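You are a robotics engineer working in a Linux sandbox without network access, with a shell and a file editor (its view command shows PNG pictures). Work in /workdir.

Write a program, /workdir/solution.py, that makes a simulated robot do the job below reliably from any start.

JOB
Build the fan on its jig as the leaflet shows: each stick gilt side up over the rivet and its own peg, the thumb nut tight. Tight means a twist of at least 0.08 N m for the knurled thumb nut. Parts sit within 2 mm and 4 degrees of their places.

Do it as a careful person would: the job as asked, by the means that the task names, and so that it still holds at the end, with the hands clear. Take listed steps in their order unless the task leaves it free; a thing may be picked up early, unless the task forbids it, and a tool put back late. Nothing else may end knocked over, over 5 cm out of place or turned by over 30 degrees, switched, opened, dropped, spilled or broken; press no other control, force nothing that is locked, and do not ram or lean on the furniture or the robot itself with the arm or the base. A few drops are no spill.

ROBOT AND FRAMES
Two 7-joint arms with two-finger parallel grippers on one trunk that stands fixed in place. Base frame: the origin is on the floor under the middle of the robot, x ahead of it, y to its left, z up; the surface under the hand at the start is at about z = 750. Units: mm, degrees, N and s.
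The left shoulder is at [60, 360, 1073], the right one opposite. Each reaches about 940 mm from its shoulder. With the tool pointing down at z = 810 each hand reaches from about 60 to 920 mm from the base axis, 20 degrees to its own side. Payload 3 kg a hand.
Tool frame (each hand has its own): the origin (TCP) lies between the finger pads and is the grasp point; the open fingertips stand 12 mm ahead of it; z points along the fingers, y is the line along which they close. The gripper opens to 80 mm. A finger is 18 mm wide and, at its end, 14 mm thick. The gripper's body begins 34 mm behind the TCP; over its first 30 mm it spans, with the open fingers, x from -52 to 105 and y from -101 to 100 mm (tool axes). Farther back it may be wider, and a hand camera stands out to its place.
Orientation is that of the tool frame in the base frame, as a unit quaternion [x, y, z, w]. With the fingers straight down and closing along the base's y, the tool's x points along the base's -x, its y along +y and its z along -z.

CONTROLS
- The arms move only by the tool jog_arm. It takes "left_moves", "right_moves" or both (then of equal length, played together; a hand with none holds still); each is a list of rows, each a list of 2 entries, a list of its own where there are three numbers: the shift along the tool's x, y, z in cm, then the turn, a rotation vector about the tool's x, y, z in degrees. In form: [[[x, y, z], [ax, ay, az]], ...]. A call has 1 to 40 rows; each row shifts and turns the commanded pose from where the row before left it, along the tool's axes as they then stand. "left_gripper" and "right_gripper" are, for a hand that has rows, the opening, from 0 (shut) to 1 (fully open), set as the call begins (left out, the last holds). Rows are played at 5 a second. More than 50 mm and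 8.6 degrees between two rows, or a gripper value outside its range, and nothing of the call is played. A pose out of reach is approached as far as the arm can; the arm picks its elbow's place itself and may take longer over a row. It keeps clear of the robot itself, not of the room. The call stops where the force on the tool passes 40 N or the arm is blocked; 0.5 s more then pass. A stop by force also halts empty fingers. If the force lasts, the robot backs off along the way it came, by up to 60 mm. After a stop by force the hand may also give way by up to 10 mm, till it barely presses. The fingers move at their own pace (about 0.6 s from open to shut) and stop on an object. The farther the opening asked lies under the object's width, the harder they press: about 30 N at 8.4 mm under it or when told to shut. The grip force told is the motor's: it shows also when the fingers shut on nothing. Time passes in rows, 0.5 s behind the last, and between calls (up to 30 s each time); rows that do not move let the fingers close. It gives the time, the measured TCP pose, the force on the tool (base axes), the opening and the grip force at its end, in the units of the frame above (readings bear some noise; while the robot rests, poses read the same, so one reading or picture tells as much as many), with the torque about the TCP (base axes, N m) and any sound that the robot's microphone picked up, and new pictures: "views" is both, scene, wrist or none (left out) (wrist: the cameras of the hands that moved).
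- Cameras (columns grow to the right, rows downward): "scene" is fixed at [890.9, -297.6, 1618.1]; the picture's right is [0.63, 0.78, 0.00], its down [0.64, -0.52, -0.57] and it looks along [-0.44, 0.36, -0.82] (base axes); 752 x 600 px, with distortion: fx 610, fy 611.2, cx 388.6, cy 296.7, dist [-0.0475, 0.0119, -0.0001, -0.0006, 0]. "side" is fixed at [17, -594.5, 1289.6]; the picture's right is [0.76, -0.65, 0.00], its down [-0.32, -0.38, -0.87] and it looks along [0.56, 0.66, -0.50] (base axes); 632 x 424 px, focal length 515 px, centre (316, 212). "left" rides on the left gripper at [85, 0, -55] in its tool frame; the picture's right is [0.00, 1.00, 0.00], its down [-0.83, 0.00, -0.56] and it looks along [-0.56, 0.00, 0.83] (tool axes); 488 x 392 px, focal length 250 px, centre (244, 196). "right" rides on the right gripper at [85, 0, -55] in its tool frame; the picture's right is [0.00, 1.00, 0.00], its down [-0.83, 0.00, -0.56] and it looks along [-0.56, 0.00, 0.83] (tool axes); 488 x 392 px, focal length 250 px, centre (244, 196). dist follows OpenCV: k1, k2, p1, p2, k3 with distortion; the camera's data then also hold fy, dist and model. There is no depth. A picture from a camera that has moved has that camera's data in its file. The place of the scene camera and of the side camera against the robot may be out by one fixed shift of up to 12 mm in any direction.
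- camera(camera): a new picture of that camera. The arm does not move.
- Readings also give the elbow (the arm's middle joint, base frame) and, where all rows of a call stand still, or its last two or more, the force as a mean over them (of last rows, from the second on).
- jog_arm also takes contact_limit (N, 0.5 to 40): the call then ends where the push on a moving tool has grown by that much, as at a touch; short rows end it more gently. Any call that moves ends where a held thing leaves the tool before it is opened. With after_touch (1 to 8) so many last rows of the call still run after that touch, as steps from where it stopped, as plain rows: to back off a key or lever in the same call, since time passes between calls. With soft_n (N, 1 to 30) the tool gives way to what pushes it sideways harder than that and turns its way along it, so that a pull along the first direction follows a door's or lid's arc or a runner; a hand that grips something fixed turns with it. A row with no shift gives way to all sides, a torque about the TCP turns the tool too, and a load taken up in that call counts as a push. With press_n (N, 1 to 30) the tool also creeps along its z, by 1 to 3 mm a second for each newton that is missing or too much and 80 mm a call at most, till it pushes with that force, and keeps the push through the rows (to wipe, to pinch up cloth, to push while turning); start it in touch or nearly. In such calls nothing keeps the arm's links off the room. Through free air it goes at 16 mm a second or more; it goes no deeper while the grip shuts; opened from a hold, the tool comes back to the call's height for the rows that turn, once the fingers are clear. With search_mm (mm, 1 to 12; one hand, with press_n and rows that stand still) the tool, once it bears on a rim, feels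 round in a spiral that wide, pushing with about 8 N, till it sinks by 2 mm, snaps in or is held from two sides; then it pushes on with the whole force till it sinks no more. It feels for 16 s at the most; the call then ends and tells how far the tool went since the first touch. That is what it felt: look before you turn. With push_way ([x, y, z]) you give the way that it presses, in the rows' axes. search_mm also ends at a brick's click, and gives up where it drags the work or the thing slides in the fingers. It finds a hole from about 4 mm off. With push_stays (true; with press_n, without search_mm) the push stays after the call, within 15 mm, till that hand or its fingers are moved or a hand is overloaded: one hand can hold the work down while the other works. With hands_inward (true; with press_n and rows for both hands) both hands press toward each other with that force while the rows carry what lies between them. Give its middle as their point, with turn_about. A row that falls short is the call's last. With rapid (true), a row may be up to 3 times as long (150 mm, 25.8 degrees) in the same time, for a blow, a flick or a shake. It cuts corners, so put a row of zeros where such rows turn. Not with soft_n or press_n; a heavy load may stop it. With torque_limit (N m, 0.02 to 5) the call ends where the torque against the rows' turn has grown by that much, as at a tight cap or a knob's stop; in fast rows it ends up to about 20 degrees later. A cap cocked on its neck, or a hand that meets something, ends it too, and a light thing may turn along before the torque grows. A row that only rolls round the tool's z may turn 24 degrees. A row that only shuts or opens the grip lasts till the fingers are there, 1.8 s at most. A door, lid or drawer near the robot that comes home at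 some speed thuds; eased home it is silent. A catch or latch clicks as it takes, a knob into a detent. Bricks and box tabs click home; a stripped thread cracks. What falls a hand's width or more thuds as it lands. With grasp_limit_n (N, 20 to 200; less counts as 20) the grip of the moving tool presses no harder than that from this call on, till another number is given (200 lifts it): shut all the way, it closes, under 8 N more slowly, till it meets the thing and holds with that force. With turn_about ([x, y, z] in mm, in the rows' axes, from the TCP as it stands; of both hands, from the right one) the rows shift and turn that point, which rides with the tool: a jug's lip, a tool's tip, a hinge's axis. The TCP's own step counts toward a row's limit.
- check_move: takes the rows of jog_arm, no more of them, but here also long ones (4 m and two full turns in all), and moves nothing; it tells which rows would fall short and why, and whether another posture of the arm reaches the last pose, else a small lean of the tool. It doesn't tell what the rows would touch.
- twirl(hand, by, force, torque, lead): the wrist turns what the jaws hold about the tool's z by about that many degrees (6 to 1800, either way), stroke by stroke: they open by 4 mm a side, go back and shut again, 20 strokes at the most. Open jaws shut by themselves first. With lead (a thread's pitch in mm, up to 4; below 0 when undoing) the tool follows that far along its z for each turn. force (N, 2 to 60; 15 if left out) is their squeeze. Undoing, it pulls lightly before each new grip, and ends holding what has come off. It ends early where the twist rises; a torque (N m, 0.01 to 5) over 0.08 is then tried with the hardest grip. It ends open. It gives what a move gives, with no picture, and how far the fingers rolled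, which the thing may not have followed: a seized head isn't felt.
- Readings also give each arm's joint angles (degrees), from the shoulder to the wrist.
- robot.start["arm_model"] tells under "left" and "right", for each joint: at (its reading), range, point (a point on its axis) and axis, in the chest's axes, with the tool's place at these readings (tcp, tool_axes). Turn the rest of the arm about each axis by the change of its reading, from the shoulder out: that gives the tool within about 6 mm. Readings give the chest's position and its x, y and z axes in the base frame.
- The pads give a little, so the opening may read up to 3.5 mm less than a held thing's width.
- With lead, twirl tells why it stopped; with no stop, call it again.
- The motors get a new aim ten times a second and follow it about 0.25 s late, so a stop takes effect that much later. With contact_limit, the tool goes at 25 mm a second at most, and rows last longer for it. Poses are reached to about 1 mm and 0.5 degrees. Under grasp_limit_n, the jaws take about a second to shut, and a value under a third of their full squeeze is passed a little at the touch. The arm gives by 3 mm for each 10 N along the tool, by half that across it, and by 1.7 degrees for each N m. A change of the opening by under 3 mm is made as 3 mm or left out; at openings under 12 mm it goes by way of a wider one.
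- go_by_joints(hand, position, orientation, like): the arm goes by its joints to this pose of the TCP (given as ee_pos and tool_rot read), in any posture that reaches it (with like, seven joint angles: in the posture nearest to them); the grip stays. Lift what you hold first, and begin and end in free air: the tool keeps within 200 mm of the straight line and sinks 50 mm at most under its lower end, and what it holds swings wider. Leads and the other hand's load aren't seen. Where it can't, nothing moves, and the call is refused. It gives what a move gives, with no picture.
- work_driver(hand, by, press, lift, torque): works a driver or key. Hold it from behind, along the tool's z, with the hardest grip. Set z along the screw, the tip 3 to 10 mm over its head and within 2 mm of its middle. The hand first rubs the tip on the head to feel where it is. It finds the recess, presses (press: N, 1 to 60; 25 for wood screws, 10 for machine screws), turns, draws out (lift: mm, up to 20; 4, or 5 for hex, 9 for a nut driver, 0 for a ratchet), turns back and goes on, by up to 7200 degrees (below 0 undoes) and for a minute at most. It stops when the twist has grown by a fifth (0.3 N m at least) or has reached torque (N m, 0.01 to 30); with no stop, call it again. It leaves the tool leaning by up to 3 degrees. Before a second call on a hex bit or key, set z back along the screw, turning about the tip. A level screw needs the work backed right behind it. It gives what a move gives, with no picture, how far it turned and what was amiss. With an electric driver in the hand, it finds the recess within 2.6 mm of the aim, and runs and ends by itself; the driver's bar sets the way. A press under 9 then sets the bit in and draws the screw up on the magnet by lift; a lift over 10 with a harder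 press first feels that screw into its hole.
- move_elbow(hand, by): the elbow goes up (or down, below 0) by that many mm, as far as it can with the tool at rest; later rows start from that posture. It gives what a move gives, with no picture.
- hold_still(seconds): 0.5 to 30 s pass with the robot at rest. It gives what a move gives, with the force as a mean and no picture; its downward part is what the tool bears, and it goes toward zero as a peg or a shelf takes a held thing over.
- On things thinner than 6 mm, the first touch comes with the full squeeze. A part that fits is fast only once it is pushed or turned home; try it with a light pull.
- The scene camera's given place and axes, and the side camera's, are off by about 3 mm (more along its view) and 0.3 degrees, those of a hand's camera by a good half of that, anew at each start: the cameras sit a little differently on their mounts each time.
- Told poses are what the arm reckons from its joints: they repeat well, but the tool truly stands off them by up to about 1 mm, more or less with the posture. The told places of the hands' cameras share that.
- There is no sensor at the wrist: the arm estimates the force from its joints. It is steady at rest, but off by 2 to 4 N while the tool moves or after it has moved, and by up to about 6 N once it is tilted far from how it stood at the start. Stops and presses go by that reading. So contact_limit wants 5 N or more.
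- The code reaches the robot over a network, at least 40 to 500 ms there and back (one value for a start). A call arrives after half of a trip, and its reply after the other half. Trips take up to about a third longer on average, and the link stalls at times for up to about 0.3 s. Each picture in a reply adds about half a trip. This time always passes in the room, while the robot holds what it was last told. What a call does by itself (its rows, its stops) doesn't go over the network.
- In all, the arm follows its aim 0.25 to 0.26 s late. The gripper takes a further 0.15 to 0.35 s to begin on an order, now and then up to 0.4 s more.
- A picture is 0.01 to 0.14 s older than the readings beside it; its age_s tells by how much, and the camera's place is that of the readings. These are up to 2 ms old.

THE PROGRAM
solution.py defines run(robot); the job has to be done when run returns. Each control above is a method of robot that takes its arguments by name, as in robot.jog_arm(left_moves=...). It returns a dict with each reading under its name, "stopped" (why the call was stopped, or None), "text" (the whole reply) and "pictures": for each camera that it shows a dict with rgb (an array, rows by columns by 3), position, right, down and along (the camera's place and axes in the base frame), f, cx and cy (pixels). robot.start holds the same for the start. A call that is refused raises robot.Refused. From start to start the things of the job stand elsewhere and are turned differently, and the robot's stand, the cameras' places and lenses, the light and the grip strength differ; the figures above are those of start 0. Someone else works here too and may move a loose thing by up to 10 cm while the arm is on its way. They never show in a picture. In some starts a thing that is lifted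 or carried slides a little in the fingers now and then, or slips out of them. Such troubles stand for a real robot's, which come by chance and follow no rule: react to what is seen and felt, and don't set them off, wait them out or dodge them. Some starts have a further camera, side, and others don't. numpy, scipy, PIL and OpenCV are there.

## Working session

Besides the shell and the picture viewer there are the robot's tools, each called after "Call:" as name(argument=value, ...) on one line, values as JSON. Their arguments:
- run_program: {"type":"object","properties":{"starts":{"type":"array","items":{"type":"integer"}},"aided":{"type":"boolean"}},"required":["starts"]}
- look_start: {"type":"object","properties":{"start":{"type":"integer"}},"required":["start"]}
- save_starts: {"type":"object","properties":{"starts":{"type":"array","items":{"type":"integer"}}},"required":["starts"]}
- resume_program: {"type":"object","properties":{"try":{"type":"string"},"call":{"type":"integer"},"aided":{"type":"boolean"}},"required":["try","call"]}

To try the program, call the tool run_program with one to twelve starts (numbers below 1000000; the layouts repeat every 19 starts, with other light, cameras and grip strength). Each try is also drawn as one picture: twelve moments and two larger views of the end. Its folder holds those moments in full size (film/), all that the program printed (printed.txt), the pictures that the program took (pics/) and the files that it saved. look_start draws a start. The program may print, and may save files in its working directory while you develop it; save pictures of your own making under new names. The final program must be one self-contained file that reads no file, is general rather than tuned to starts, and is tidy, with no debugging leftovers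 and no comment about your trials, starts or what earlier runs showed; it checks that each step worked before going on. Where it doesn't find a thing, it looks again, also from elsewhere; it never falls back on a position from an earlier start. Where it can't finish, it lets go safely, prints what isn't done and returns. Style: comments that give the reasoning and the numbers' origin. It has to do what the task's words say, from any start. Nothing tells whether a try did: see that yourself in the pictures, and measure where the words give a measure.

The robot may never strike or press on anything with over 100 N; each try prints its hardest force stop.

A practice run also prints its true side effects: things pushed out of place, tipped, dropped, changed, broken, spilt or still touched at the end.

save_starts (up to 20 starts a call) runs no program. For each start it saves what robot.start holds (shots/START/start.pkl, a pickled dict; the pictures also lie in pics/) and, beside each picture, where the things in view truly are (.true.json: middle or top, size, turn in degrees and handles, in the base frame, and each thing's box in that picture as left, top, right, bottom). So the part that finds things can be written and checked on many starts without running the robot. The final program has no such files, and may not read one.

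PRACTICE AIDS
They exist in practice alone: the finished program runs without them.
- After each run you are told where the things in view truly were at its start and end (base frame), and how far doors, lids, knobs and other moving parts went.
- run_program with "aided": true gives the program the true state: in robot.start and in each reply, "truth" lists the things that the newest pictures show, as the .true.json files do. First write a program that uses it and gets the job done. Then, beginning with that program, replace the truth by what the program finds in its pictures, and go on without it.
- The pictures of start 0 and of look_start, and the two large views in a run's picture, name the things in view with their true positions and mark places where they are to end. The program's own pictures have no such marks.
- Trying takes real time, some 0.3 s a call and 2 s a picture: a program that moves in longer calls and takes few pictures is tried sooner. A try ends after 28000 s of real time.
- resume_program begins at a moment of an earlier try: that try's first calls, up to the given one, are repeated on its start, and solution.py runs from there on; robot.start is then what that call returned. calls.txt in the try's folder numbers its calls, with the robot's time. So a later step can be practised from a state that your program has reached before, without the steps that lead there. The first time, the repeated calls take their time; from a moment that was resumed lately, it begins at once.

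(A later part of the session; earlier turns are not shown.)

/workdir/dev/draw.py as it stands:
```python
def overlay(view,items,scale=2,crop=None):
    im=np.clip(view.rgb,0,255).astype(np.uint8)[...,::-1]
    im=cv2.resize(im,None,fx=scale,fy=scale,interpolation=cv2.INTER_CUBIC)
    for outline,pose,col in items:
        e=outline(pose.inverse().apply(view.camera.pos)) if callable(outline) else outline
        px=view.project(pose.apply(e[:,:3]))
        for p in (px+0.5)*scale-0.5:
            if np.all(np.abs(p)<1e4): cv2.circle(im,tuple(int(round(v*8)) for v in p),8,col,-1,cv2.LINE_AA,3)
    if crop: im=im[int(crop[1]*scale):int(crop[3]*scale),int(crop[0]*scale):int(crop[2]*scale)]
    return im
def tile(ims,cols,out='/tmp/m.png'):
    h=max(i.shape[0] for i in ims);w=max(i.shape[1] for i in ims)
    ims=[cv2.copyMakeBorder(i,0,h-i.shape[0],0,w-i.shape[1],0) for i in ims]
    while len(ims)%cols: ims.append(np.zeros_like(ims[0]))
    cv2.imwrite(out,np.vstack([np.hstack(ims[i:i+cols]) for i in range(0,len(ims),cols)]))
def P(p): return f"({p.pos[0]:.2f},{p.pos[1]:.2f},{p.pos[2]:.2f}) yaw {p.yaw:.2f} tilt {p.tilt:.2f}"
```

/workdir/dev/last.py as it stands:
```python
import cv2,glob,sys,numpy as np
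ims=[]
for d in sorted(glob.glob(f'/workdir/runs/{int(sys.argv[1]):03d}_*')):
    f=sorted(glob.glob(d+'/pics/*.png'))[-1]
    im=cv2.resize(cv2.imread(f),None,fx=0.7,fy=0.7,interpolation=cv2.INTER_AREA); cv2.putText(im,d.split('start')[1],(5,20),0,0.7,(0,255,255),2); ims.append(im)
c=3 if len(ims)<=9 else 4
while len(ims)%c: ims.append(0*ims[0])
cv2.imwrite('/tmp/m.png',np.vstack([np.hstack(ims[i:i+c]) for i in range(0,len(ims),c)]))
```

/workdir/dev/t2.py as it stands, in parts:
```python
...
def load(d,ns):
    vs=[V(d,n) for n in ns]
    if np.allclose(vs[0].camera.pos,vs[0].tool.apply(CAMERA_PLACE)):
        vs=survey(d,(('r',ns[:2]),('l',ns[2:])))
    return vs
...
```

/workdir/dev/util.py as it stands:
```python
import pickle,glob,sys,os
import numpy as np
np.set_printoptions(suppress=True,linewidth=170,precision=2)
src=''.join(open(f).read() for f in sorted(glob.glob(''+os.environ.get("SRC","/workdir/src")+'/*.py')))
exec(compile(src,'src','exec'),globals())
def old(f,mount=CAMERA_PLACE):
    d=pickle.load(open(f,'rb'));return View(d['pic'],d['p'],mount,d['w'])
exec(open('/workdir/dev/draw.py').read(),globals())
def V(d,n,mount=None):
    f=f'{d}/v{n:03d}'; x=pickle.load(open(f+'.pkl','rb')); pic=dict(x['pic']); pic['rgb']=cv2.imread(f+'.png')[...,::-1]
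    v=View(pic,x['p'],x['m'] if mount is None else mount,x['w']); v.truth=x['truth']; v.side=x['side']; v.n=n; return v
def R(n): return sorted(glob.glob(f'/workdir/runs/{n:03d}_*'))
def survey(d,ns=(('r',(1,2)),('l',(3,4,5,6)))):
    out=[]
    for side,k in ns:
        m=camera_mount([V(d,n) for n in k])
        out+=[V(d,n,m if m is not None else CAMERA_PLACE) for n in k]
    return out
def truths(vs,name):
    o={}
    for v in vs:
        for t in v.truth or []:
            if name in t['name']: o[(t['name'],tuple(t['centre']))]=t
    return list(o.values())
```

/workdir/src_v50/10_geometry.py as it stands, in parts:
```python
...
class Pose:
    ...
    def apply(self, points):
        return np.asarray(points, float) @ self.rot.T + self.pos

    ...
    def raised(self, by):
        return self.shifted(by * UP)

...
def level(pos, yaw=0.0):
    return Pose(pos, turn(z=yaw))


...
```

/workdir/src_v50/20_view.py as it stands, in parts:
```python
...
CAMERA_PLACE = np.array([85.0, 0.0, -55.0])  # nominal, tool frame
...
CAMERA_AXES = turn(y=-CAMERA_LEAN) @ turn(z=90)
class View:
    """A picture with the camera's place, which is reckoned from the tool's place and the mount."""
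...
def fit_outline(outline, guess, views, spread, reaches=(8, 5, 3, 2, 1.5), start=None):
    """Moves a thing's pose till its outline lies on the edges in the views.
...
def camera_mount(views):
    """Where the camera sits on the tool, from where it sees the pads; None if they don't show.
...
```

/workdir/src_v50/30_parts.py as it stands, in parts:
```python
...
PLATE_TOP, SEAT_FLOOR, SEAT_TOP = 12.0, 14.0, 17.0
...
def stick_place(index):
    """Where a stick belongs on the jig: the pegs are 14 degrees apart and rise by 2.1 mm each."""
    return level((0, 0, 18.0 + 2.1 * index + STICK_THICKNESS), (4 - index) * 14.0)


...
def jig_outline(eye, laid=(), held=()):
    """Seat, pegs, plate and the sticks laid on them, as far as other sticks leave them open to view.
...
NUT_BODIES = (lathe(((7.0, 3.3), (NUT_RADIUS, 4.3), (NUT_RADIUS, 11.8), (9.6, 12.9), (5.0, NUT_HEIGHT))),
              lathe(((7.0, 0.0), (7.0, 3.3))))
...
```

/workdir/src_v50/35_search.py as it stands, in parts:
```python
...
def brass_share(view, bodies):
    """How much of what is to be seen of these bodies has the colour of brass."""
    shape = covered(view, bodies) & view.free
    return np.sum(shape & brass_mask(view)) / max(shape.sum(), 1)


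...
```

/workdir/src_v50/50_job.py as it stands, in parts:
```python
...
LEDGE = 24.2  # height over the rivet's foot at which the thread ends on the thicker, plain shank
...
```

View /tmp/m.png

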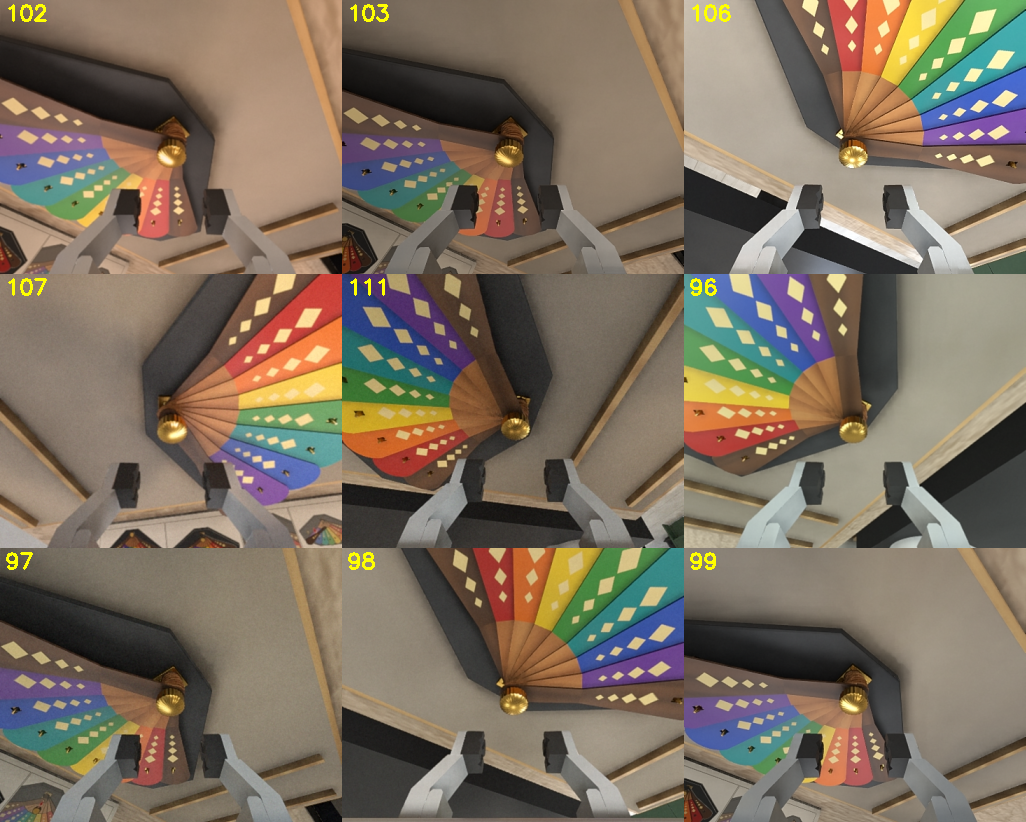

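Call:
run_program(starts=[1905,1909,1910,1913,3806,3808,3812,3816,57001,57007])

```text
start 1905: the program ran to its end; ended at 833 s after 391 calls; force stops 0; side effects: none; picture: runs/052_start1905/film.png
truly, at the start (base frame, mm): fan jig middle [493.0, 50.0, 780.0], turned -90.0 degrees; fan rivet middle [256.0, 79.0, 766.0], turned 86.0 degrees; fan guard stick middle [373.0, 347.0, 770.0], turned 90.0 degrees; red fan stick middle [538.0, -246.0, 770.0], turned -90.0 degrees; orange fan stick middle [503.0, 347.0, 770.0], turned 90.0 degrees; yellow fan stick middle [343.0, -246.0, 770.0], turned -90.0 degrees; green fan stick middle [603.0, -246.0, 770.0], turned -90.0 degrees; teal fan stick middle [438.0, 347.0, 770.0], turned 90.0 degrees; blue fan stick middle [408.0, -246.0, 770.0], turned -90.0 degrees; purple fan stick middle [568.0, 347.0, 770.0], turned 90.0 degrees; fan guard stick middle [473.0, -246.0, 770.0], turned -90.0 degrees; knurled thumb nut middle [357.0, 128.0, 766.0], turned 72.0 degrees; fan leaflet middle [768.0, 5.0, 883.0], turned -88.0 degrees; fan kit board middle [468.0, 50.0, 759.0], turned -90.0 degrees
truly, at the end (base frame, mm): fan jig middle [493.0, 50.0, 780.0], turned -90.0 degrees; fan rivet middle [413.0, 50.0, 789.0], turned 89.0 degrees; fan guard stick middle [458.0, 118.0, 779.0], turned 56.0 degrees; red fan stick middle [474.0, 105.0, 781.0], turned 42.0 degrees; orange fan stick middle [485.0, 88.0, 783.0], turned 28.0 degrees; yellow fan stick middle [492.0, 70.0, 785.0], turned 14.0 degrees; green fan stick middle [494.0, 51.0, 787.0], turned 0.0 degrees; teal fan stick middle [492.0, 31.0, 789.0], turned -14.0 degrees; blue fan stick middle [485.0, 12.0, 791.0], turned -28.0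 degrees; purple fan stick middle [473.0, -5.0, 793.0], turned -42.0 degrees; fan guard stick middle [459.0, -17.0, 795.0], turned -56.0 degrees; knurled thumb nut middle [413.0, 50.0, 805.0], turned 72.0 degrees
Looking again: the left hand was stopped in row 8 (left hand): the held thing left the tool; the commanded pose is now the measured one
The fan is built.

start 1909: the program ran to its end; ended at 841 s after 414 calls; force stops 0; side effects: none; picture: runs/052_start1909/film.png
truly, at the start (base frame, mm): fan jig middle [493.0, 50.0, 780.0], turned -90.0 degrees; fan rivet middle [305.0, -117.0, 775.0], turned 178.0 degrees; fan guard stick middle [373.0, 347.0, 770.0], turned 90.0 degrees; red fan stick middle [538.0, -246.0, 770.0], turned -90.0 degrees; orange fan stick middle [503.0, 347.0, 770.0], turned 90.0 degrees; yellow fan stick middle [343.0, -246.0, 770.0], turned -90.0 degrees; green fan stick middle [603.0, -246.0, 770.0], turned -90.0 degrees; teal fan stick middle [438.0, 347.0, 770.0], turned 90.0 degrees; blue fan stick middle [408.0, -246.0, 770.0], turned -90.0 degrees; purple fan stick middle [568.0, 347.0, 770.0], turned 90.0 degrees; fan guard stick middle [473.0, -246.0, 770.0], turned -90.0 degrees; knurled thumb nut middle [348.0, 15.0, 766.0], turned 132.0 degrees; fan leaflet middle [766.0, 86.0, 883.0], turned -90.0 degrees; fan kit board middle [468.0, 50.0, 759.0], turned -90.0 degrees
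truly, at the end (base frame, mm): fan jig middle [493.0, 50.0, 780.0], turned -90.0 degrees; fan rivet middle [413.0, 50.0, 789.0], turned 179.0 degrees; fan guard stick middle [458.0, 118.0, 779.0], turned 56.0 degrees; red fan stick middle [473.0, 105.0, 781.0], turned 42.0 degrees; orange fan stick middle [485.0, 89.0, 783.0], turned 28.0 degrees; yellow fan stick middle [492.0, 70.0, 785.0], turned 14.0 degrees; green fan stick middle [494.0, 50.0, 787.0], turned 0.0 degrees; teal fan stick middle [492.0, 31.0, 789.0], turned -14.0 degrees; blue fan stick middle [485.0, 12.0, 791.0], turned -28.0 degrees; purple fan stick middle [473.0, -4.0, 793.0], turned -42.0 degrees; fan guard stick middle [458.0, -17.0, 795.0], turned -56.0 degrees; knurled thumb nut middle [413.0, 50.0, 805.0], turned 162.0 degrees
The fan is built.

start 1910: the program ran to its end; ended at 926 s after 435 calls; force stops 0; side effects: none; picture: runs/052_start1910/film.png
truly, at the start (base frame, mm): fan jig middle [493.0, 50.0, 780.0], turned -90.0 degrees; fan rivet middle [327.0, 337.0, 775.0], turned 137.0 degrees; fan guard stick middle [373.0, 347.0, 770.0], turned 90.0 degrees; red fan stick middle [538.0, -246.0, 770.0], turned -90.0 degrees; orange fan stick middle [503.0, 347.0, 770.0], turned 90.0 degrees; yellow fan stick middle [343.0, -246.0, 770.0], turned -90.0 degrees; green fan stick middle [603.0, -246.0, 770.0], turned -90.0 degrees; teal fan stick middle [438.0, 347.0, 770.0], turned 90.0 degrees; blue fan stick middle [408.0, -246.0, 770.0], turned -90.0 degrees; purple fan stick middle [568.0, 347.0, 770.0], turned 90.0 degrees; fan guard stick middle [473.0, -246.0, 770.0], turned -90.0 degrees; knurled thumb nut middle [297.0, -28.0, 766.0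], turned 157.0 degrees; fan kit board middle [468.0, 50.0, 759.0], turned -90.0 degrees; fan leaflet middle [780.0, 45.0, 883.0], turned -93.0 degrees
truly, at the end (base frame, mm): fan jig middle [493.0, 50.0, 780.0], turned -90.0 degrees; fan rivet middle [413.0, 50.0, 789.0], turned 90.0 degrees; fan guard stick middle [458.0, 118.0, 779.0], turned 56.0 degrees; red fan stick middle [474.0, 105.0, 781.0], turned 42.0 degrees; orange fan stick middle [485.0, 88.0, 783.0], turned 28.0 degrees; yellow fan stick middle [492.0, 70.0, 785.0], turned 14.0 degrees; green fan stick middle [495.0, 50.0, 787.0], turned 0.0 degrees; teal fan stick middle [492.0, 30.0, 789.0], turned -14.0 degrees; blue fan stick middle [485.0, 11.0, 791.0], turned -28.0 degrees; purple fan stick middle [474.0, -4.0, 793.0], turned -42.0 degrees; fan guard stick middle [459.0, -17.0, 795.0], turned -56.0 degrees; knurled thumb nut middle [413.0, 50.0, 805.0], turned 160.0 degrees
Looking again: the right hand was stopped in row 7 (right hand): the held thing left the tool; the commanded pose is now the measured one
Looking again: the nut is not on the rivet
The fan is built.

start 1913: the program ran to its end; ended at 972 s after 428 calls; force stops 0; side effects: none; picture: runs/052_start1913/film.png
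truly, at the start (base frame, mm): fan jig middle [493.0, 50.0, 780.0], turned -90.0 degrees; fan rivet middle [326.0, 310.0, 775.0], turned 180.0 degrees; fan guard stick middle [373.0, 347.0, 770.0], turned 90.0 degrees; red fan stick middle [538.0, -246.0, 770.0], turned -90.0 degrees; orange fan stick middle [503.0, 347.0, 770.0], turned 90.0 degrees; yellow fan stick middle [343.0, -246.0, 770.0], turned -90.0 degrees; green fan stick middle [603.0, -246.0, 770.0], turned -90.0 degrees; teal fan stick middle [438.0, 347.0, 770.0], turned 90.0 degrees; blue fan stick middle [408.0, -246.0, 770.0], turned -90.0 degrees; purple fan stick middle [568.0, 347.0, 770.0], turned 90.0 degrees; fan guard stick middle [473.0, -246.0, 770.0], turned -90.0 degrees; knurled thumb nut middle [313.0, -98.0, 766.0], turned -40.0 degrees; fan kit board middle [468.0, 50.0, 759.0], turned -90.0 degrees; fan leaflet middle [784.0, -10.0, 883.0], turned -84.0 degrees
truly, at the end (base frame, mm): fan jig middle [493.0, 50.0, 780.0], turned -90.0 degrees; fan rivet middle [413.0, 50.0, 789.0], turned -179.0 degrees; fan guard stick middle [458.0, 118.0, 779.0], turned 56.0 degrees; red fan stick middle [473.0, 105.0, 781.0], turned 42.0 degrees; orange fan stick middle [485.0, 88.0, 783.0], turned 28.0 degrees; yellow fan stick middle [492.0, 70.0, 785.0], turned 14.0 degrees; green fan stick middle [494.0, 50.0, 787.0], turned 0.0 degrees; teal fan stick middle [492.0, 31.0, 789.0], turned -14.0 degrees; blue fan stick middle [485.0, 12.0, 791.0], turned -28.0 degrees; purple fan stick middle [473.0, -5.0, 793.0], turned -42.0 degrees; fan guard stick middle [459.0, -18.0, 795.0], turned -56.0 degrees; knurled thumb nut middle [413.0, 50.0, 805.0], turned -29.0 degrees
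Looking again: the stick sits badly in the fingers
The fan is built.

start 3806: the program ran to its end; ended at 976 s after 467 calls; force stops 0; side effects: none; picture: runs/052_start3806/film.png
truly, at the start (base frame, mm): fan jig middle [525.0, 103.0, 780.0], turned 9.0 degrees; fan rivet middle [426.0, 351.0, 775.0], turned 125.0 degrees; fan guard stick middle [473.0, 347.0, 770.0], turned 90.0 degrees; red fan stick middle [638.0, -246.0, 770.0], turned -90.0 degrees; orange fan stick middle [603.0, 347.0, 770.0], turned 90.0 degrees; yellow fan stick middle [443.0, -246.0, 770.0], turned -90.0 degrees; green fan stick middle [703.0, -246.0, 770.0], turned -90.0 degrees; teal fan stick middle [538.0, 347.0, 770.0], turned 90.0 degrees; blue fan stick middle [508.0, -246.0, 770.0], turned -90.0 degrees; purple fan stick middle [668.0, 347.0, 770.0], turned 90.0 degrees; fan guard stick middle [573.0, -246.0, 770.0], turned -90.0 degrees; knurled thumb nut middle [365.0, -275.0, 757.0], turned 134.0 degrees; fan kit board middle [568.0, 50.0, 759.0], turned -90.0 degrees; fan leaflet middle [874.0, 104.0, 883.0], turned -90.0 degrees
truly, at the end (base frame, mm): fan jig middle [525.0, 103.0, 780.0], turned 8.0 degrees; fan rivet middle [537.0, 24.0, 789.0], turned 98.0 degrees; fan guard stick middle [464.0, 59.0, 779.0], turned 155.0 degrees; red fan stick middle [474.0, 75.0, 781.0], turned 141.0 degrees; orange fan stick middle [488.0, 89.0, 783.0], turned 127.0 degrees; yellow fan stick middle [506.0, 99.0, 785.0], turned 112.0 degrees; green fan stick middle [525.0, 104.0, 787.0], turned 98.0 degrees; teal fan stick middle [545.0, 105.0, 789.0], turned 84.0 degrees; blue fan stick middle [564.0, 100.0, 791.0], turned 70.0 degrees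; purple fan stick middle [582.0, 91.0, 793.0], turned 56.0 degrees; fan guard stick middle [597.0, 79.0, 795.0], turned 43.0 degrees; knurled thumb nut middle [537.0, 24.0, 805.0], turned -150.0 degrees; label roll middle [370.0, 820.0, 925.0], turned 90.0 degrees
Looking again: the left hand was stopped in row 4 (left hand): the held thing left the tool; the commanded pose is now the measured one
Looking again: the left hand was stopped in row 11 (left hand): the held thing left the tool; the commanded pose is now the measured one
The fan is built.

start 3808: the program ran to its end; ended at 970 s after 379 calls; force stops 0; side effects: none; picture: runs/052_start3808/film.png
truly, at the start (base frame, mm): fan jig middle [543.0, 100.0, 780.0], turned -90.0 degrees; fan rivet middle [347.0, 225.0, 775.0], turned -90.0 degrees; fan guard stick middle [423.0, 397.0, 770.0], turned 90.0 degrees; red fan stick middle [588.0, -196.0, 770.0], turned -90.0 degrees; orange fan stick middle [553.0, 397.0, 770.0], turned 90.0 degrees; yellow fan stick middle [393.0, -196.0, 770.0], turned -90.0 degrees; green fan stick middle [653.0, -196.0, 770.0], turned -90.0 degrees; teal fan stick middle [488.0, 397.0, 770.0], turned 90.0 degrees; blue fan stick middle [458.0, -196.0, 770.0], turned -90.0 degrees; purple fan stick middle [618.0, 397.0, 770.0], turned 90.0 degrees; fan guard stick middle [523.0, -196.0, 770.0], turned -90.0 degrees; knurled thumb nut middle [326.0, 133.0, 760.0], turned 74.0 degrees; fan kit board middle [518.0, 100.0, 759.0], turned -90.0 degrees; fan leaflet middle [824.0, 89.0, 883.0], turned -93.0 degrees
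truly, at the end (base frame, mm): fan jig middle [543.0, 100.0, 780.0], turned -90.0 degrees; fan rivet middle [463.0, 101.0, 789.0], turned -91.0 degrees; fan guard stick middle [508.0, 168.0, 779.0], turned 56.0 degrees; red fan stick middle [524.0, 155.0, 781.0], turned 42.0 degrees; orange fan stick middle [535.0, 138.0, 783.0], turned 28.0 degrees; yellow fan stick middle [542.0, 120.0, 785.0], turned 14.0 degrees; green fan stick middle [545.0, 100.0, 787.0], turned 0.0 degrees; teal fan stick middle [542.0, 80.0, 789.0], turned -14.0 degrees; blue fan stick middle [535.0, 62.0, 791.0], turned -28.0 degrees; purple fan stick middle [523.0, 45.0, 793.0], turned -42.0 degrees; fan guard stick middle [509.0, 33.0, 795.0], turned -56.0 degrees; knurled thumb nut middle [463.0, 101.0, 805.0], turned -151.0 degrees; label roll middle [320.0, 870.0, 925.0], turned 90.0 degrees
The fan is built.

start 3812: the program ran to its end; ended at 1018 s after 480 calls; force stops 0; side effects: none; picture: runs/052_start3812/film.png
truly, at the start (base frame, mm): fan jig middle [474.0, 52.0, 780.0], turned -17.0 degrees; fan rivet middle [274.0, -166.0, 766.0], turned -81.0 degrees; fan guard stick middle [373.0, 347.0, 770.0], turned 90.0 degrees; red fan stick middle [538.0, -246.0, 770.0], turned -90.0 degrees; orange fan stick middle [503.0, 347.0, 770.0], turned 90.0 degrees; yellow fan stick middle [343.0, -246.0, 770.0], turned -90.0 degrees; green fan stick middle [603.0, -246.0, 770.0], turned -90.0 degrees; teal fan stick middle [438.0, 347.0, 770.0], turned 90.0 degrees; blue fan stick middle [408.0, -246.0, 770.0], turned -90.0 degrees; purple fan stick middle [568.0, 347.0, 770.0], turned 90.0 degrees; fan guard stick middle [473.0, -246.0, 770.0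], turned -90.0 degrees; knurled thumb nut middle [257.0, -131.0, 757.0], turned -104.0 degrees; fan kit board middle [468.0, 50.0, 759.0], turned -90.0 degrees; fan leaflet middle [781.0, -20.0, 883.0], turned -91.0 degrees
truly, at the end (base frame, mm): fan jig middle [474.0, 52.0, 780.0], turned -17.0 degrees; fan rivet middle [451.0, -25.0, 789.0], turned -18.0 degrees; fan guard stick middle [400.0, 39.0, 779.0], turned 129.0 degrees; red fan stick middle [416.0, 49.0, 781.0], turned 115.0 degrees; orange fan stick middle [435.0, 55.0, 783.0], turned 101.0 degrees; yellow fan stick middle [455.0, 57.0, 785.0], turned 87.0 degrees; green fan stick middle [475.0, 53.0, 787.0], turned 73.0 degrees; teal fan stick middle [493.0, 45.0, 789.0], turned 59.0 degrees; blue fan stick middle [509.0, 33.0, 791.0], turned 45.0 degrees; purple fan stick middle [521.0, 18.0, 793.0], turned 31.0 degrees; fan guard stick middle [529.0, -1.0, 795.0], turned 17.0 degrees; knurled thumb nut middle [451.0, -25.0, 805.0], turned 135.0 degrees
Looking again: the stick sits badly in the fingers
The fan is built.

start 3816: the program ran to its end; ended at 838 s after 381 calls; force stops 0; side effects: none; picture: runs/052_start3816/film.png
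truly, at the start (base frame, mm): fan jig middle [461.0, -12.0, 780.0], turned 0.0 degrees; fan rivet middle [350.0, 168.0, 775.0], turned 152.0 degrees; fan guard stick middle [373.0, 347.0, 770.0], turned 90.0 degrees; red fan stick middle [538.0, -246.0, 770.0], turned -90.0 degrees; orange fan stick middle [503.0, 347.0, 770.0], turned 90.0 degrees; yellow fan stick middle [343.0, -246.0, 770.0], turned -90.0 degrees; green fan stick middle [603.0, -246.0, 770.0], turned -90.0 degrees; teal fan stick middle [438.0, 347.0, 770.0], turned 90.0 degrees; blue fan stick middle [408.0, -246.0, 770.0], turned -90.0 degrees; purple fan stick middle [568.0, 347.0, 770.0], turned 90.0 degrees; fan guard stick middle [473.0, -246.0, 770.0], turned -90.0 degrees; knurled thumb nut middle [307.0, 163.0, 766.0], turned -23.0 degrees; fan leaflet middle [783.0, 91.0, 883.0], turned -85.0 degrees; fan kit board middle [468.0, 50.0, 759.0], turned -90.0 degrees
truly, at the end (base frame, mm): fan jig middle [461.0, -12.0, 780.0], turned 0.0 degrees; fan rivet middle [460.0, -92.0, 789.0], turned 179.0 degrees; fan guard stick middle [393.0, -46.0, 779.0], turned 146.0 degrees; red fan stick middle [407.0, -30.0, 781.0], turned 132.0 degrees; orange fan stick middle [422.0, -20.0, 783.0], turned 118.0 degrees; yellow fan stick middle [442.0, -12.0, 785.0], turned 104.0 degrees; green fan stick middle [461.0, -10.0, 787.0], turned 90.0 degrees; teal fan stick middle [481.0, -13.0, 789.0], turned 75.0 degrees; blue fan stick middle [499.0, -20.0, 791.0], turned 61.0 degrees; purple fan stick middle [516.0, -32.0, 793.0], turned 47.0 degrees; fan guard stick middle [528.0, -47.0, 795.0], turned 34.0 degrees; knurled thumb nut middle [460.0, -92.0, 805.0], turned -43.0 degrees
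The fan is built.

start 57001: the program ran to its end; ended at 910 s after 388 calls; force stops 0; side effects: none; picture: runs/052_start57001/film.png
truly, at the start (base frame, mm): fan jig middle [493.0, 50.0, 780.0], turned -90.0 degrees; fan rivet middle [308.0, 286.0, 775.0], turned -58.0 degrees; fan guard stick middle [373.0, 347.0, 770.0], turned 90.0 degrees; red fan stick middle [538.0, -246.0, 770.0], turned -90.0 degrees; orange fan stick middle [503.0, 347.0, 770.0], turned 90.0 degrees; yellow fan stick middle [343.0, -246.0, 770.0], turned -90.0 degrees; green fan stick middle [603.0, -246.0, 770.0], turned -90.0 degrees; teal fan stick middle [438.0, 347.0, 770.0], turned 90.0 degrees; blue fan stick middle [408.0, -246.0, 770.0], turned -90.0 degrees; purple fan stick middle [568.0, 347.0, 770.0], turned 90.0 degrees; fan guard stick middle [473.0, -246.0, 770.0], turned -90.0 degrees; knurled thumb nut middle [626.0, -74.0, 766.0], turned 148.0 degrees; fan kit board middle [468.0, 50.0, 759.0], turned -90.0 degrees; fan leaflet middle [789.0, -4.0, 883.0], turned -96.0 degrees
truly, at the end (base frame, mm): fan jig middle [493.0, 50.0, 780.0], turned -90.0 degrees; fan rivet middle [413.0, 50.0, 789.0], turned -91.0 degrees; fan guard stick middle [458.0, 118.0, 779.0], turned 56.0 degrees; red fan stick middle [473.0, 105.0, 781.0], turned 42.0 degrees; orange fan stick middle [485.0, 89.0, 783.0], turned 28.0 degrees; yellow fan stick middle [492.0, 69.0, 785.0], turned 14.0 degrees; green fan stick middle [495.0, 50.0, 787.0], turned 0.0 degrees; teal fan stick middle [492.0, 31.0, 789.0], turned -14.0 degrees; blue fan stick middle [485.0, 12.0, 791.0], turned -28.0 degrees; purple fan stick middle [474.0, -4.0, 793.0], turned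 -42.0 degrees; fan guard stick middle [459.0, -18.0, 795.0], turned -56.0 degrees; knurled thumb nut middle [413.0, 50.0, 805.0], turned -113.0 degrees
Looking again: the left hand was stopped in row 5 (left hand): the held thing left the tool; the commanded pose is now the measured one
The fan is built.

start 57007: the program ran to its end; ended at 1205 s after 561 calls; force stops 0; side effects: none; picture: runs/052_start57007/film.png
truly, at the start (base frame, mm): fan jig middle [493.0, 50.0, 780.0], turned -90.0 degrees; fan rivet middle [293.0, 375.0, 775.0], turned -58.0 degrees; fan guard stick middle [373.0, 347.0, 770.0], turned 90.0 degrees; red fan stick middle [538.0, -246.0, 770.0], turned -90.0 degrees; orange fan stick middle [503.0, 347.0, 770.0], turned 90.0 degrees; yellow fan stick middle [343.0, -246.0, 770.0], turned -90.0 degrees; green fan stick middle [603.0, -246.0, 770.0], turned -90.0 degrees; teal fan stick middle [438.0, 347.0, 770.0], turned 90.0 degrees; blue fan stick middle [408.0, -246.0, 770.0], turned -90.0 degrees; purple fan stick middle [568.0, 347.0, 770.0], turned 90.0 degrees; fan guard stick middle [473.0, -246.0, 770.0], turned -90.0 degrees; knurled thumb nut middle [278.0, 57.0, 757.0], turned -111.0 degrees; fan leaflet middle [788.0, 52.0, 883.0], turned -89.0 degrees; fan kit board middle [468.0, 50.0, 759.0], turned -90.0 degrees
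truly, at the end (base frame, mm): fan jig middle [493.0, 50.0, 780.0], turned -90.0 degrees; fan rivet middle [413.0, 50.0, 789.0], turned -91.0 degrees; fan guard stick middle [458.0, 118.0, 779.0], turned 56.0 degrees; red fan stick middle [474.0, 104.0, 781.0], turned 42.0 degrees; orange fan stick middle [485.0, 88.0, 783.0], turned 28.0 degrees; yellow fan stick middle [492.0, 70.0, 785.0], turned 14.0 degrees; green fan stick middle [495.0, 50.0, 787.0], turned 0.0 degrees; teal fan stick middle [492.0, 30.0, 789.0], turned -14.0 degrees; blue fan stick middle [485.0, 11.0, 791.0], turned -28.0 degrees; purple fan stick middle [474.0, -5.0, 793.0], turned -42.0 degrees; fan guard stick middle [459.0, -17.0, 795.0], turned -56.0 degrees; knurled thumb nut middle [413.0, 50.0, 805.0], turned 63.0 degrees
Looking again: the right hand was stopped in row 11 (right hand): the held thing left the tool; the commanded pose is now the measured one
Looking again: the stick sits badly in the fingers
Looking again: the stick sits badly in the fingers
The fan is built.
```

```bash
cd /workdir; python3 dev/last.py 52; cp /tmp/m.png /tmp/last52.png; grep -n twirl runs/052_start1910/calls.txt; ls runs/052_start1910/pics | grep png | tail -22 | tr '\n' ' '; python3 - <<'EOF'
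import cv2,glob,numpy as np
fs=sorted(glob.glob('/workdir/runs/052_start1910/pics/*.png'))[-16:]
ims=[]
for f in fs:
    im=cv2.resize(cv2.imread(f),None,fx=0.7,fy=0.7,interpolation=cv2.INTER_AREA); cv2.putText(im,f.split('/')[-1][:-4],(5,20),0,0.6,(0,255,255),2); ims.append(im)
cv2.imwrite('/tmp/m.png',np.vstack([np.hstack(ims[i:i+4]) for i in range(0,16,4)]))
EOF
```

```text
376:376 702.3 s twirl
385:385 759.6 s twirl
416:416 856.7 s twirl
427:427 908.9 s twirl
348_right.png 352_right.png 356_right.png 369_right.png 379_right.png 389_right.png 396_right.png 398_right.png 403_right.png 407_right.png 416_right.png 428_right.png 438_right.png 443_right.png 445_right.png 447_left.png 449_left.png 451_left.png 453_left.png 461_left.png 471_left.png 485_left.png 
```

View /tmp/m.png

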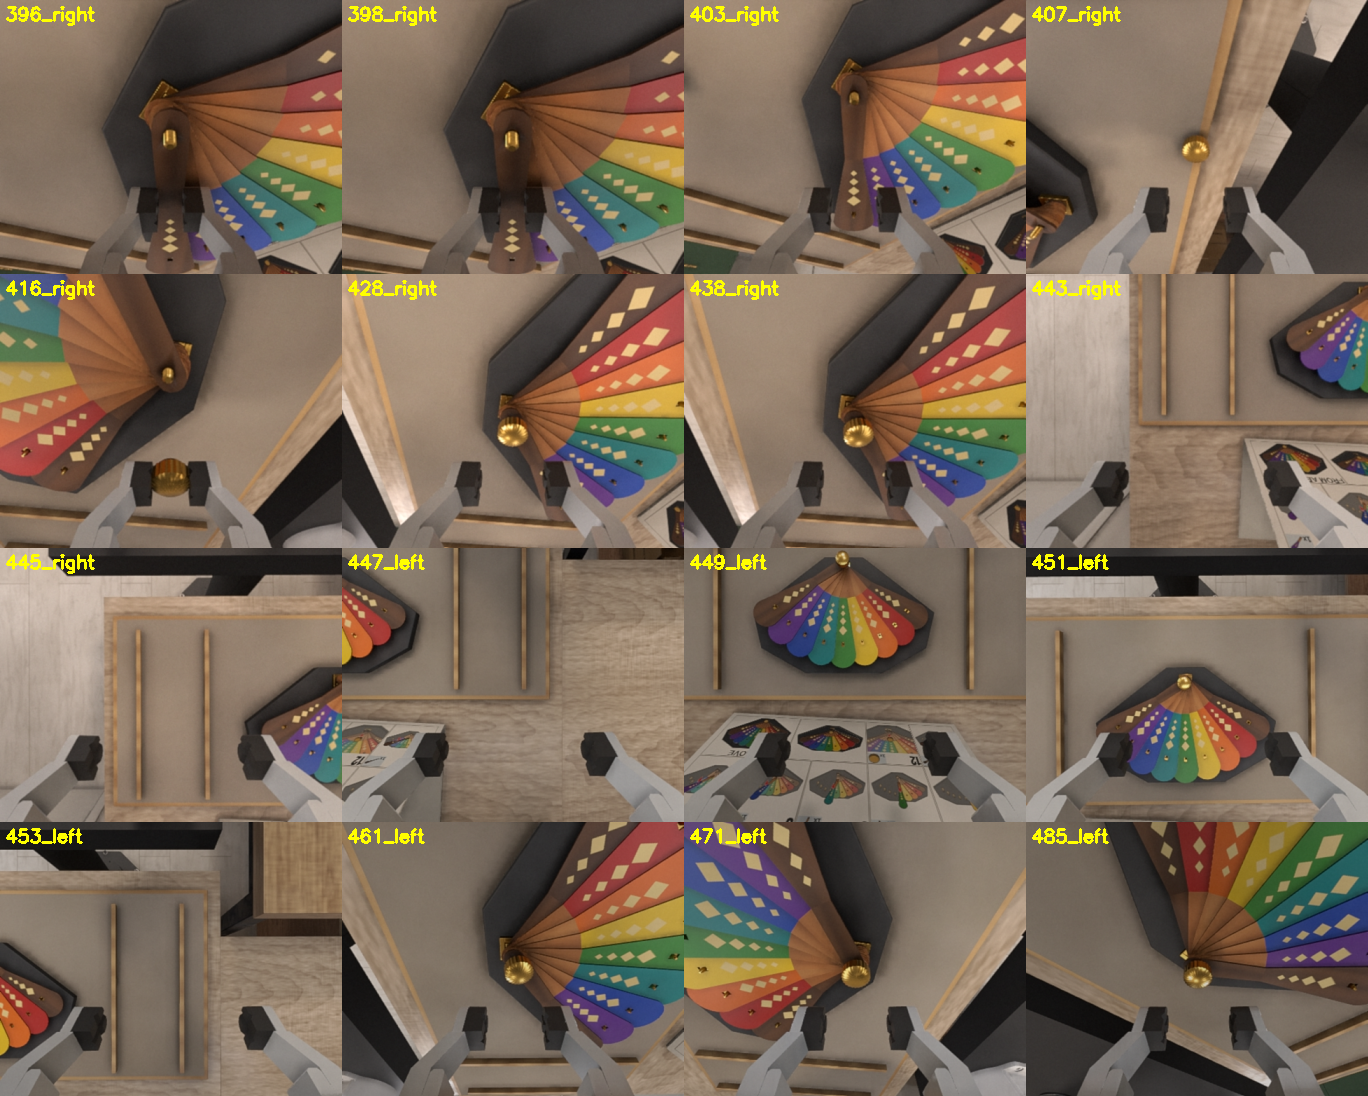

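View /tmp/last52.png

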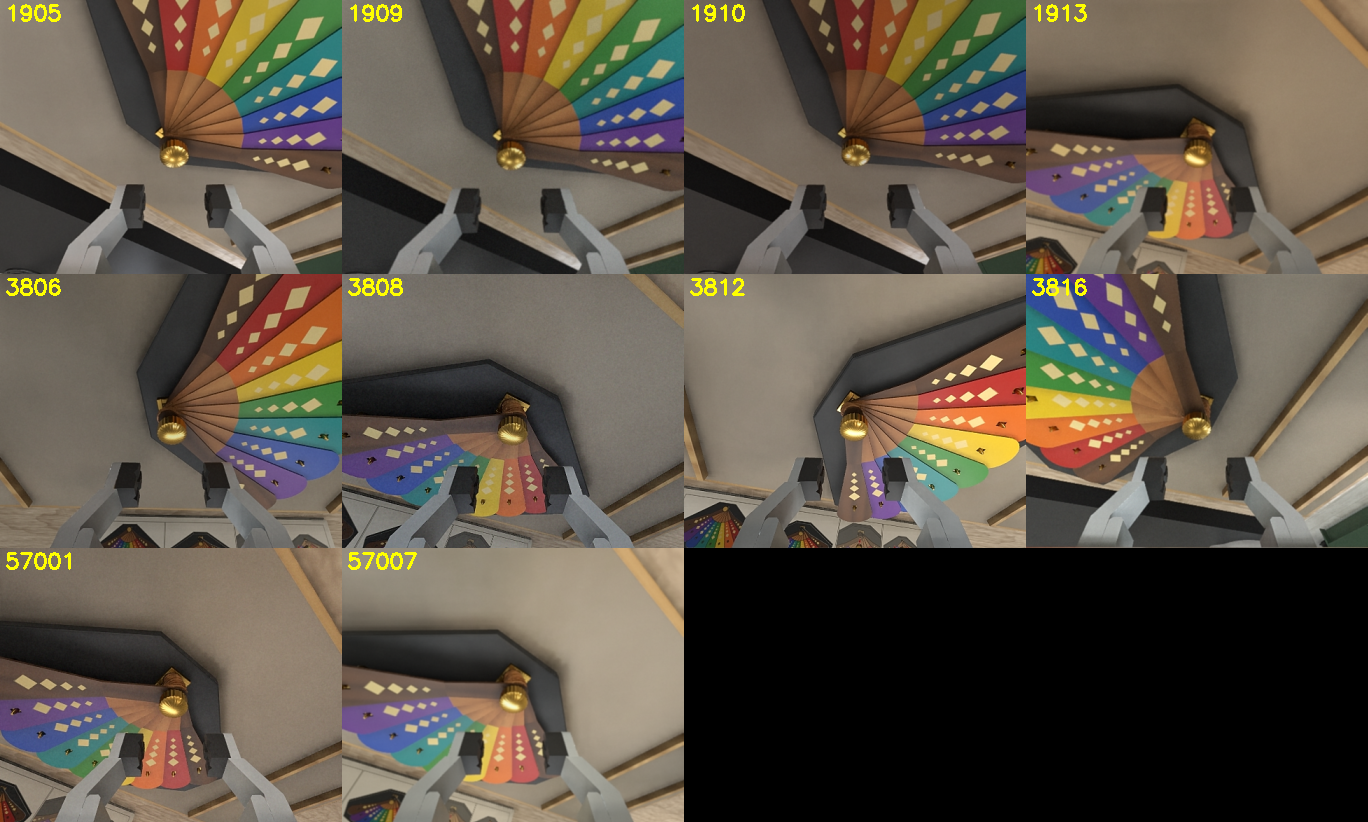

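```bash
cd /workdir; cat runs/052_start1910/pics/438_right.json; echo; cat > /tmp/tn2.py <<'EOF'
exec(open('/workdir/dev/util.py').read())
import json
def log(*a): pass
def tlog(*a): pass
def P(p): return ''
def J(f,w,mount=CAMERA_PLACE):
    d=json.load(open(f[:-4]+'.json')); d['rgb']=cv2.imread(f)[...,::-1]
    axes=Rotation.from_matrix(np.column_stack([d['right'],d['down'],d['along']])).as_matrix()
    pos=np.array(d['position'])-axes@CAMERA_AXES.T@CAMERA_PLACE
    return View(d,pos,mount,w)
if __name__=='__main__':
    d='/workdir/runs/052_start1910/pics/'
    fs=sorted(glob.glob(d+'*.png')); print(fs[:8])
    mr=camera_mount([J(d+f'{n}_right.png',80) for n in (443,445)]); ml=camera_mount([J(d+f'{n}_left.png',80) for n in (447,449)])
    print(mr,ml)
    laid=[stick_place(i) for i in range(9)]
    for n,s,w in ((428,'right',36),(438,'right',36),(461,'left',32),(471,'left',36),(485,'left',36)):
        v=J(d+f'{n}_{s}.png',w,mr if s=='right' else ml)
        jig,sh=fit_outline(lambda eye: jig_outline(eye,laid),level((413,50,759.5)),[v],(3,3,1,.1,.1,1)); jig=level(jig.pos,jig.yaw)
        end=jig.raised(SEAT_FLOOR+LEDGE); o=[]
        for h in (-1,2,5):
            nut,share=fit_outline(nut_outline,end.raised(h),[v],(0.5,0.5,1.5,1,1,0.1),(4,3,2,1.5)); o.append((round(float(nut.pos[2]-end.pos[2]),1),round(float(share),2),round(float(brass_share(v,[nut.apply(NUT_BODIES[0])])),2)))
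        print(n,jig.pos,round(sh,2),o)
EOF
python3 /tmp/tn2.py
```

```text
{"position": [397.6, 135.3, 905.0], "right": [0.9861, 0.1658, -0.002], "down": [0.1375, -0.8115, 0.5679], "along": [0.0926, -0.5603, -0.8231], "f": 250.0, "cx": 244.0, "cy": 196.0, "age_s": 0.088}
['/workdir/runs/052_start1910/pics/000_left.png', '/workdir/runs/052_start1910/pics/000_right.png', '/workdir/runs/052_start1910/pics/000_scene.png', '/workdir/runs/052_start1910/pics/000_side.png', '/workdir/runs/052_start1910/pics/002_right.png', '/workdir/runs/052_start1910/pics/005_right.png', '/workdir/runs/052_start1910/pics/007_left.png', '/workdir/runs/052_start1910/pics/010_left.png']
[ 84.22   0.43 -53.38] [ 84.63  -0.92 -55.78]
428 [410.6   51.04 759.86] 0.82 [(2.4, 0.94, 0.89), (2.6, 0.94, 0.89), (2.9, 0.94, 0.89)]
438 [410.98  50.99 760.63] 0.77 [(-0.2, 0.42, 0.75), (1.1, 0.36, 0.82), (4.3, 0.34, 0.72)]
461 [413.1   51.89 760.16] 0.78 [(-0.5, 0.42, 0.81), (0.7, 0.94, 0.89), (1.7, 0.42, 0.81)]
471 [412.96  50.7  759.09] 0.9 [(-0.1, 0.94, 0.89), (0.2, 0.94, 0.89), (6.1, 0.64, 0.67)]
485 [412.69  51.57 759.04] 0.81 [(-1.2, 0.99, 0.84), (-1.0, 0.99, 0.84), (6.6, 0.43, 0.59)]
```

```bash
cd /workdir; cat > /tmp/tn3.py <<'EOF'
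__name__='x'
exec(open('/tmp/tn2.py').read())
import re
from multiprocessing import Pool
laid=[stick_place(i) for i in range(9)]
JIG={6:((537,24),98.5),12:((451,-25),73),16:((461,-92),90),8:((463,100),0),11:((463,100),0),0:((413,100),0),4:((413,100),0),14:((413,100),0),18:((413,150),0)}
def work(d):
    st=int(d.split('start')[1]); xy,yaw=JIG.get(st%19,((413,50),0))
    fs=[f for f in sorted(glob.glob(d+'/pics/*.png')) if '000_' not in f]
    M={'right':camera_mount([J(f,80) for f in fs[:2]]),'left':camera_mount([J(f,80) for f in fs[2:6]])}
    k=open(d+'/calls.txt').read().count('twirl'); out=[]
    if st==1910: pick=[(f,1) for f in fs if re.search('(428|438|461|471|485)_',f)]
    else: pick=[(f,1) for f in fs[-k:]]+[(fs[-k-1],0),(fs[-k-3],0)]
    for f,on in pick:
        v=J(f,36,M[f.split('_')[-1][:-4]])
        jig,sh=fit_outline(lambda eye: jig_outline(eye,laid),level((*xy,759.5),yaw),[v],(3,3,1,.1,.1,1)); jig=level(jig.pos,jig.yaw)
        if sh<0.5: continue
        end=jig.raised(SEAT_FLOOR+LEDGE); res=[]
        for sp,rs in (((0.5,0.5,1.5,1,1,0.1),(4,3,2,1.5)),((1,1,1.5,1,1,0.1),(4,3,2,1.5)),((1,1,1.5,1,1,0.1),(8,5,3,2,1.5)),((1,1,2,1,1,0.1),(6,4,3,2,1.5))):
            nut,share=max((fit_outline(nut_outline,end.raised(h),[v],sp,rs) for h in (-1,2,5)),key=lambda f:f[1])
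            res.append((nut.pos[2]-end.pos[2],share,brass_share(v,[nut.apply(NUT_BODIES[0])])))
        out.append((st,f[-13:],on,np.array(res)))
    return out
import __main__; __main__.work=work; work.__module__='__main__'
with Pool(2) as p: allr=[x for r in p.map(work,R(50)+R(51)+R(52)) for x in r]
for on in (1,0):
    A=np.array([x[3] for x in allr if x[2]==on]); print(on,len(A),'share min/5%/max',A[:,:,1].min(0),np.percentile(A[:,:,1],5,axis=0),A[:,:,1].max(0),'brass',A[:,:,2].min(0),A[:,:,2].max(0),'h',A[:,:,0].min(0),A[:,:,0].max(0))
for x in allr:
    if (x[2] and x[3][:,1].min()<0.8) or (not x[2] and ((x[3][:,1]>0.5)&(x[3][:,2]>0.3)).any()): print(x[:3],x[3].round(2).tolist())
EOF
time python3 /tmp/tn3.py
```

```text
1 106 share min/5%/max [0.43 0.49 0.77 0.74] [0.85 0.84 0.86 0.86] [1. 1. 1. 1.] brass [0.75 0.75 0.75 0.75] [0.96 0.96 0.96 0.96] h [-1.66 -2.02 -1.99 -3.15] [3.58 4.05 4.12 4.27]
0 45 share min/5%/max [0. 0. 0. 0.] [0.18 0.21 0.25 0.24] [0.66 0.69 0.67 0.69] brass [0. 0. 0. 0.] [0.1  0.1  0.1  0.11] h [-4.03 -4.87 -5.12 -5.73] [ 9.09  9.08 10.29 10.67]
(101, '385_right.png', 1) [[2.44, 0.8, 0.89], [2.45, 0.78, 0.89], [2.48, 0.8, 0.89], [2.92, 0.78, 0.89]]
(101, '395_right.png', 1) [[0.94, 0.75, 0.9], [1.59, 0.75, 0.89], [2.02, 0.77, 0.89], [1.0, 0.74, 0.9]]
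(101, '405_right.png', 1) [[0.16, 0.78, 0.9], [0.31, 0.78, 0.9], [0.77, 0.78, 0.89], [0.65, 0.78, 0.89]]
(1910, '438_right.png', 1) [[-0.31, 0.43, 0.75], [0.41, 0.49, 0.89], [1.17, 0.94, 0.89], [1.13, 0.94, 0.89]]
real	0m27.490s
user	0m52.354s
sys	0m0.392s
```

```bash
cd /workdir; sed -i 's/for sp,rs in .*:/for sp,rs in (((0.5,0.5,1.5,1,1,0.1),(4,3,2,1.5)),((0.5,0.5,1.5,1,1,0.1),(8,5,3,2,1.5)),((0.5,0.5,3,1,1,0.1),(8,5,3,2,1.5)),((1,1,1.5,1,1,0.1),(8,5,3,2,1.5))):/' /tmp/tn3.py; cat >> /tmp/tn3.py <<'EOF'
last={}
for x in allr:
    if x[2]: last[x[0]]=x[3]
A=np.array(list(last.values())); print('final h',A[:,:,0].min(0),A[:,:,0].max(0))
EOF
python3 /tmp/tn3.py
```

```text
1 106 share min/5%/max [0.43 0.75 0.74 0.77] [0.85 0.87 0.84 0.86] [1. 1. 1. 1.] brass [0.75 0.76 0.76 0.75] [0.96 0.96 0.96 0.96] h [-1.66 -1.81 -1.87 -1.99] [3.58 3.58 3.62 4.12]
0 45 share min/5%/max [0. 0. 0. 0.] [0.18 0.21 0.23 0.25] [0.66 0.69 0.69 0.67] brass [0. 0. 0. 0.] [0.1  0.1  0.11 0.1 ] h [-4.03 -5.4  -8.96 -5.12] [ 9.09  9.79 13.2  10.29]
(101, '385_right.png', 1) [[2.44, 0.8, 0.89], [2.43, 0.8, 0.89], [2.64, 0.78, 0.89], [2.48, 0.8, 0.89]]
(101, '395_right.png', 1) [[0.94, 0.75, 0.9], [1.57, 0.75, 0.89], [0.9, 0.74, 0.9], [2.02, 0.77, 0.89]]
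(101, '405_right.png', 1) [[0.16, 0.78, 0.9], [0.15, 0.78, 0.9], [-0.07, 0.77, 0.9], [0.77, 0.78, 0.89]]
(1910, '438_right.png', 1) [[-0.31, 0.43, 0.75], [1.24, 0.96, 0.89], [1.19, 0.94, 0.9], [1.17, 0.94, 0.89]]
final h [-1.43 -1.44 -1.51 -1.51] [ 0.06  0.04 -0.04  0.2 ]
```

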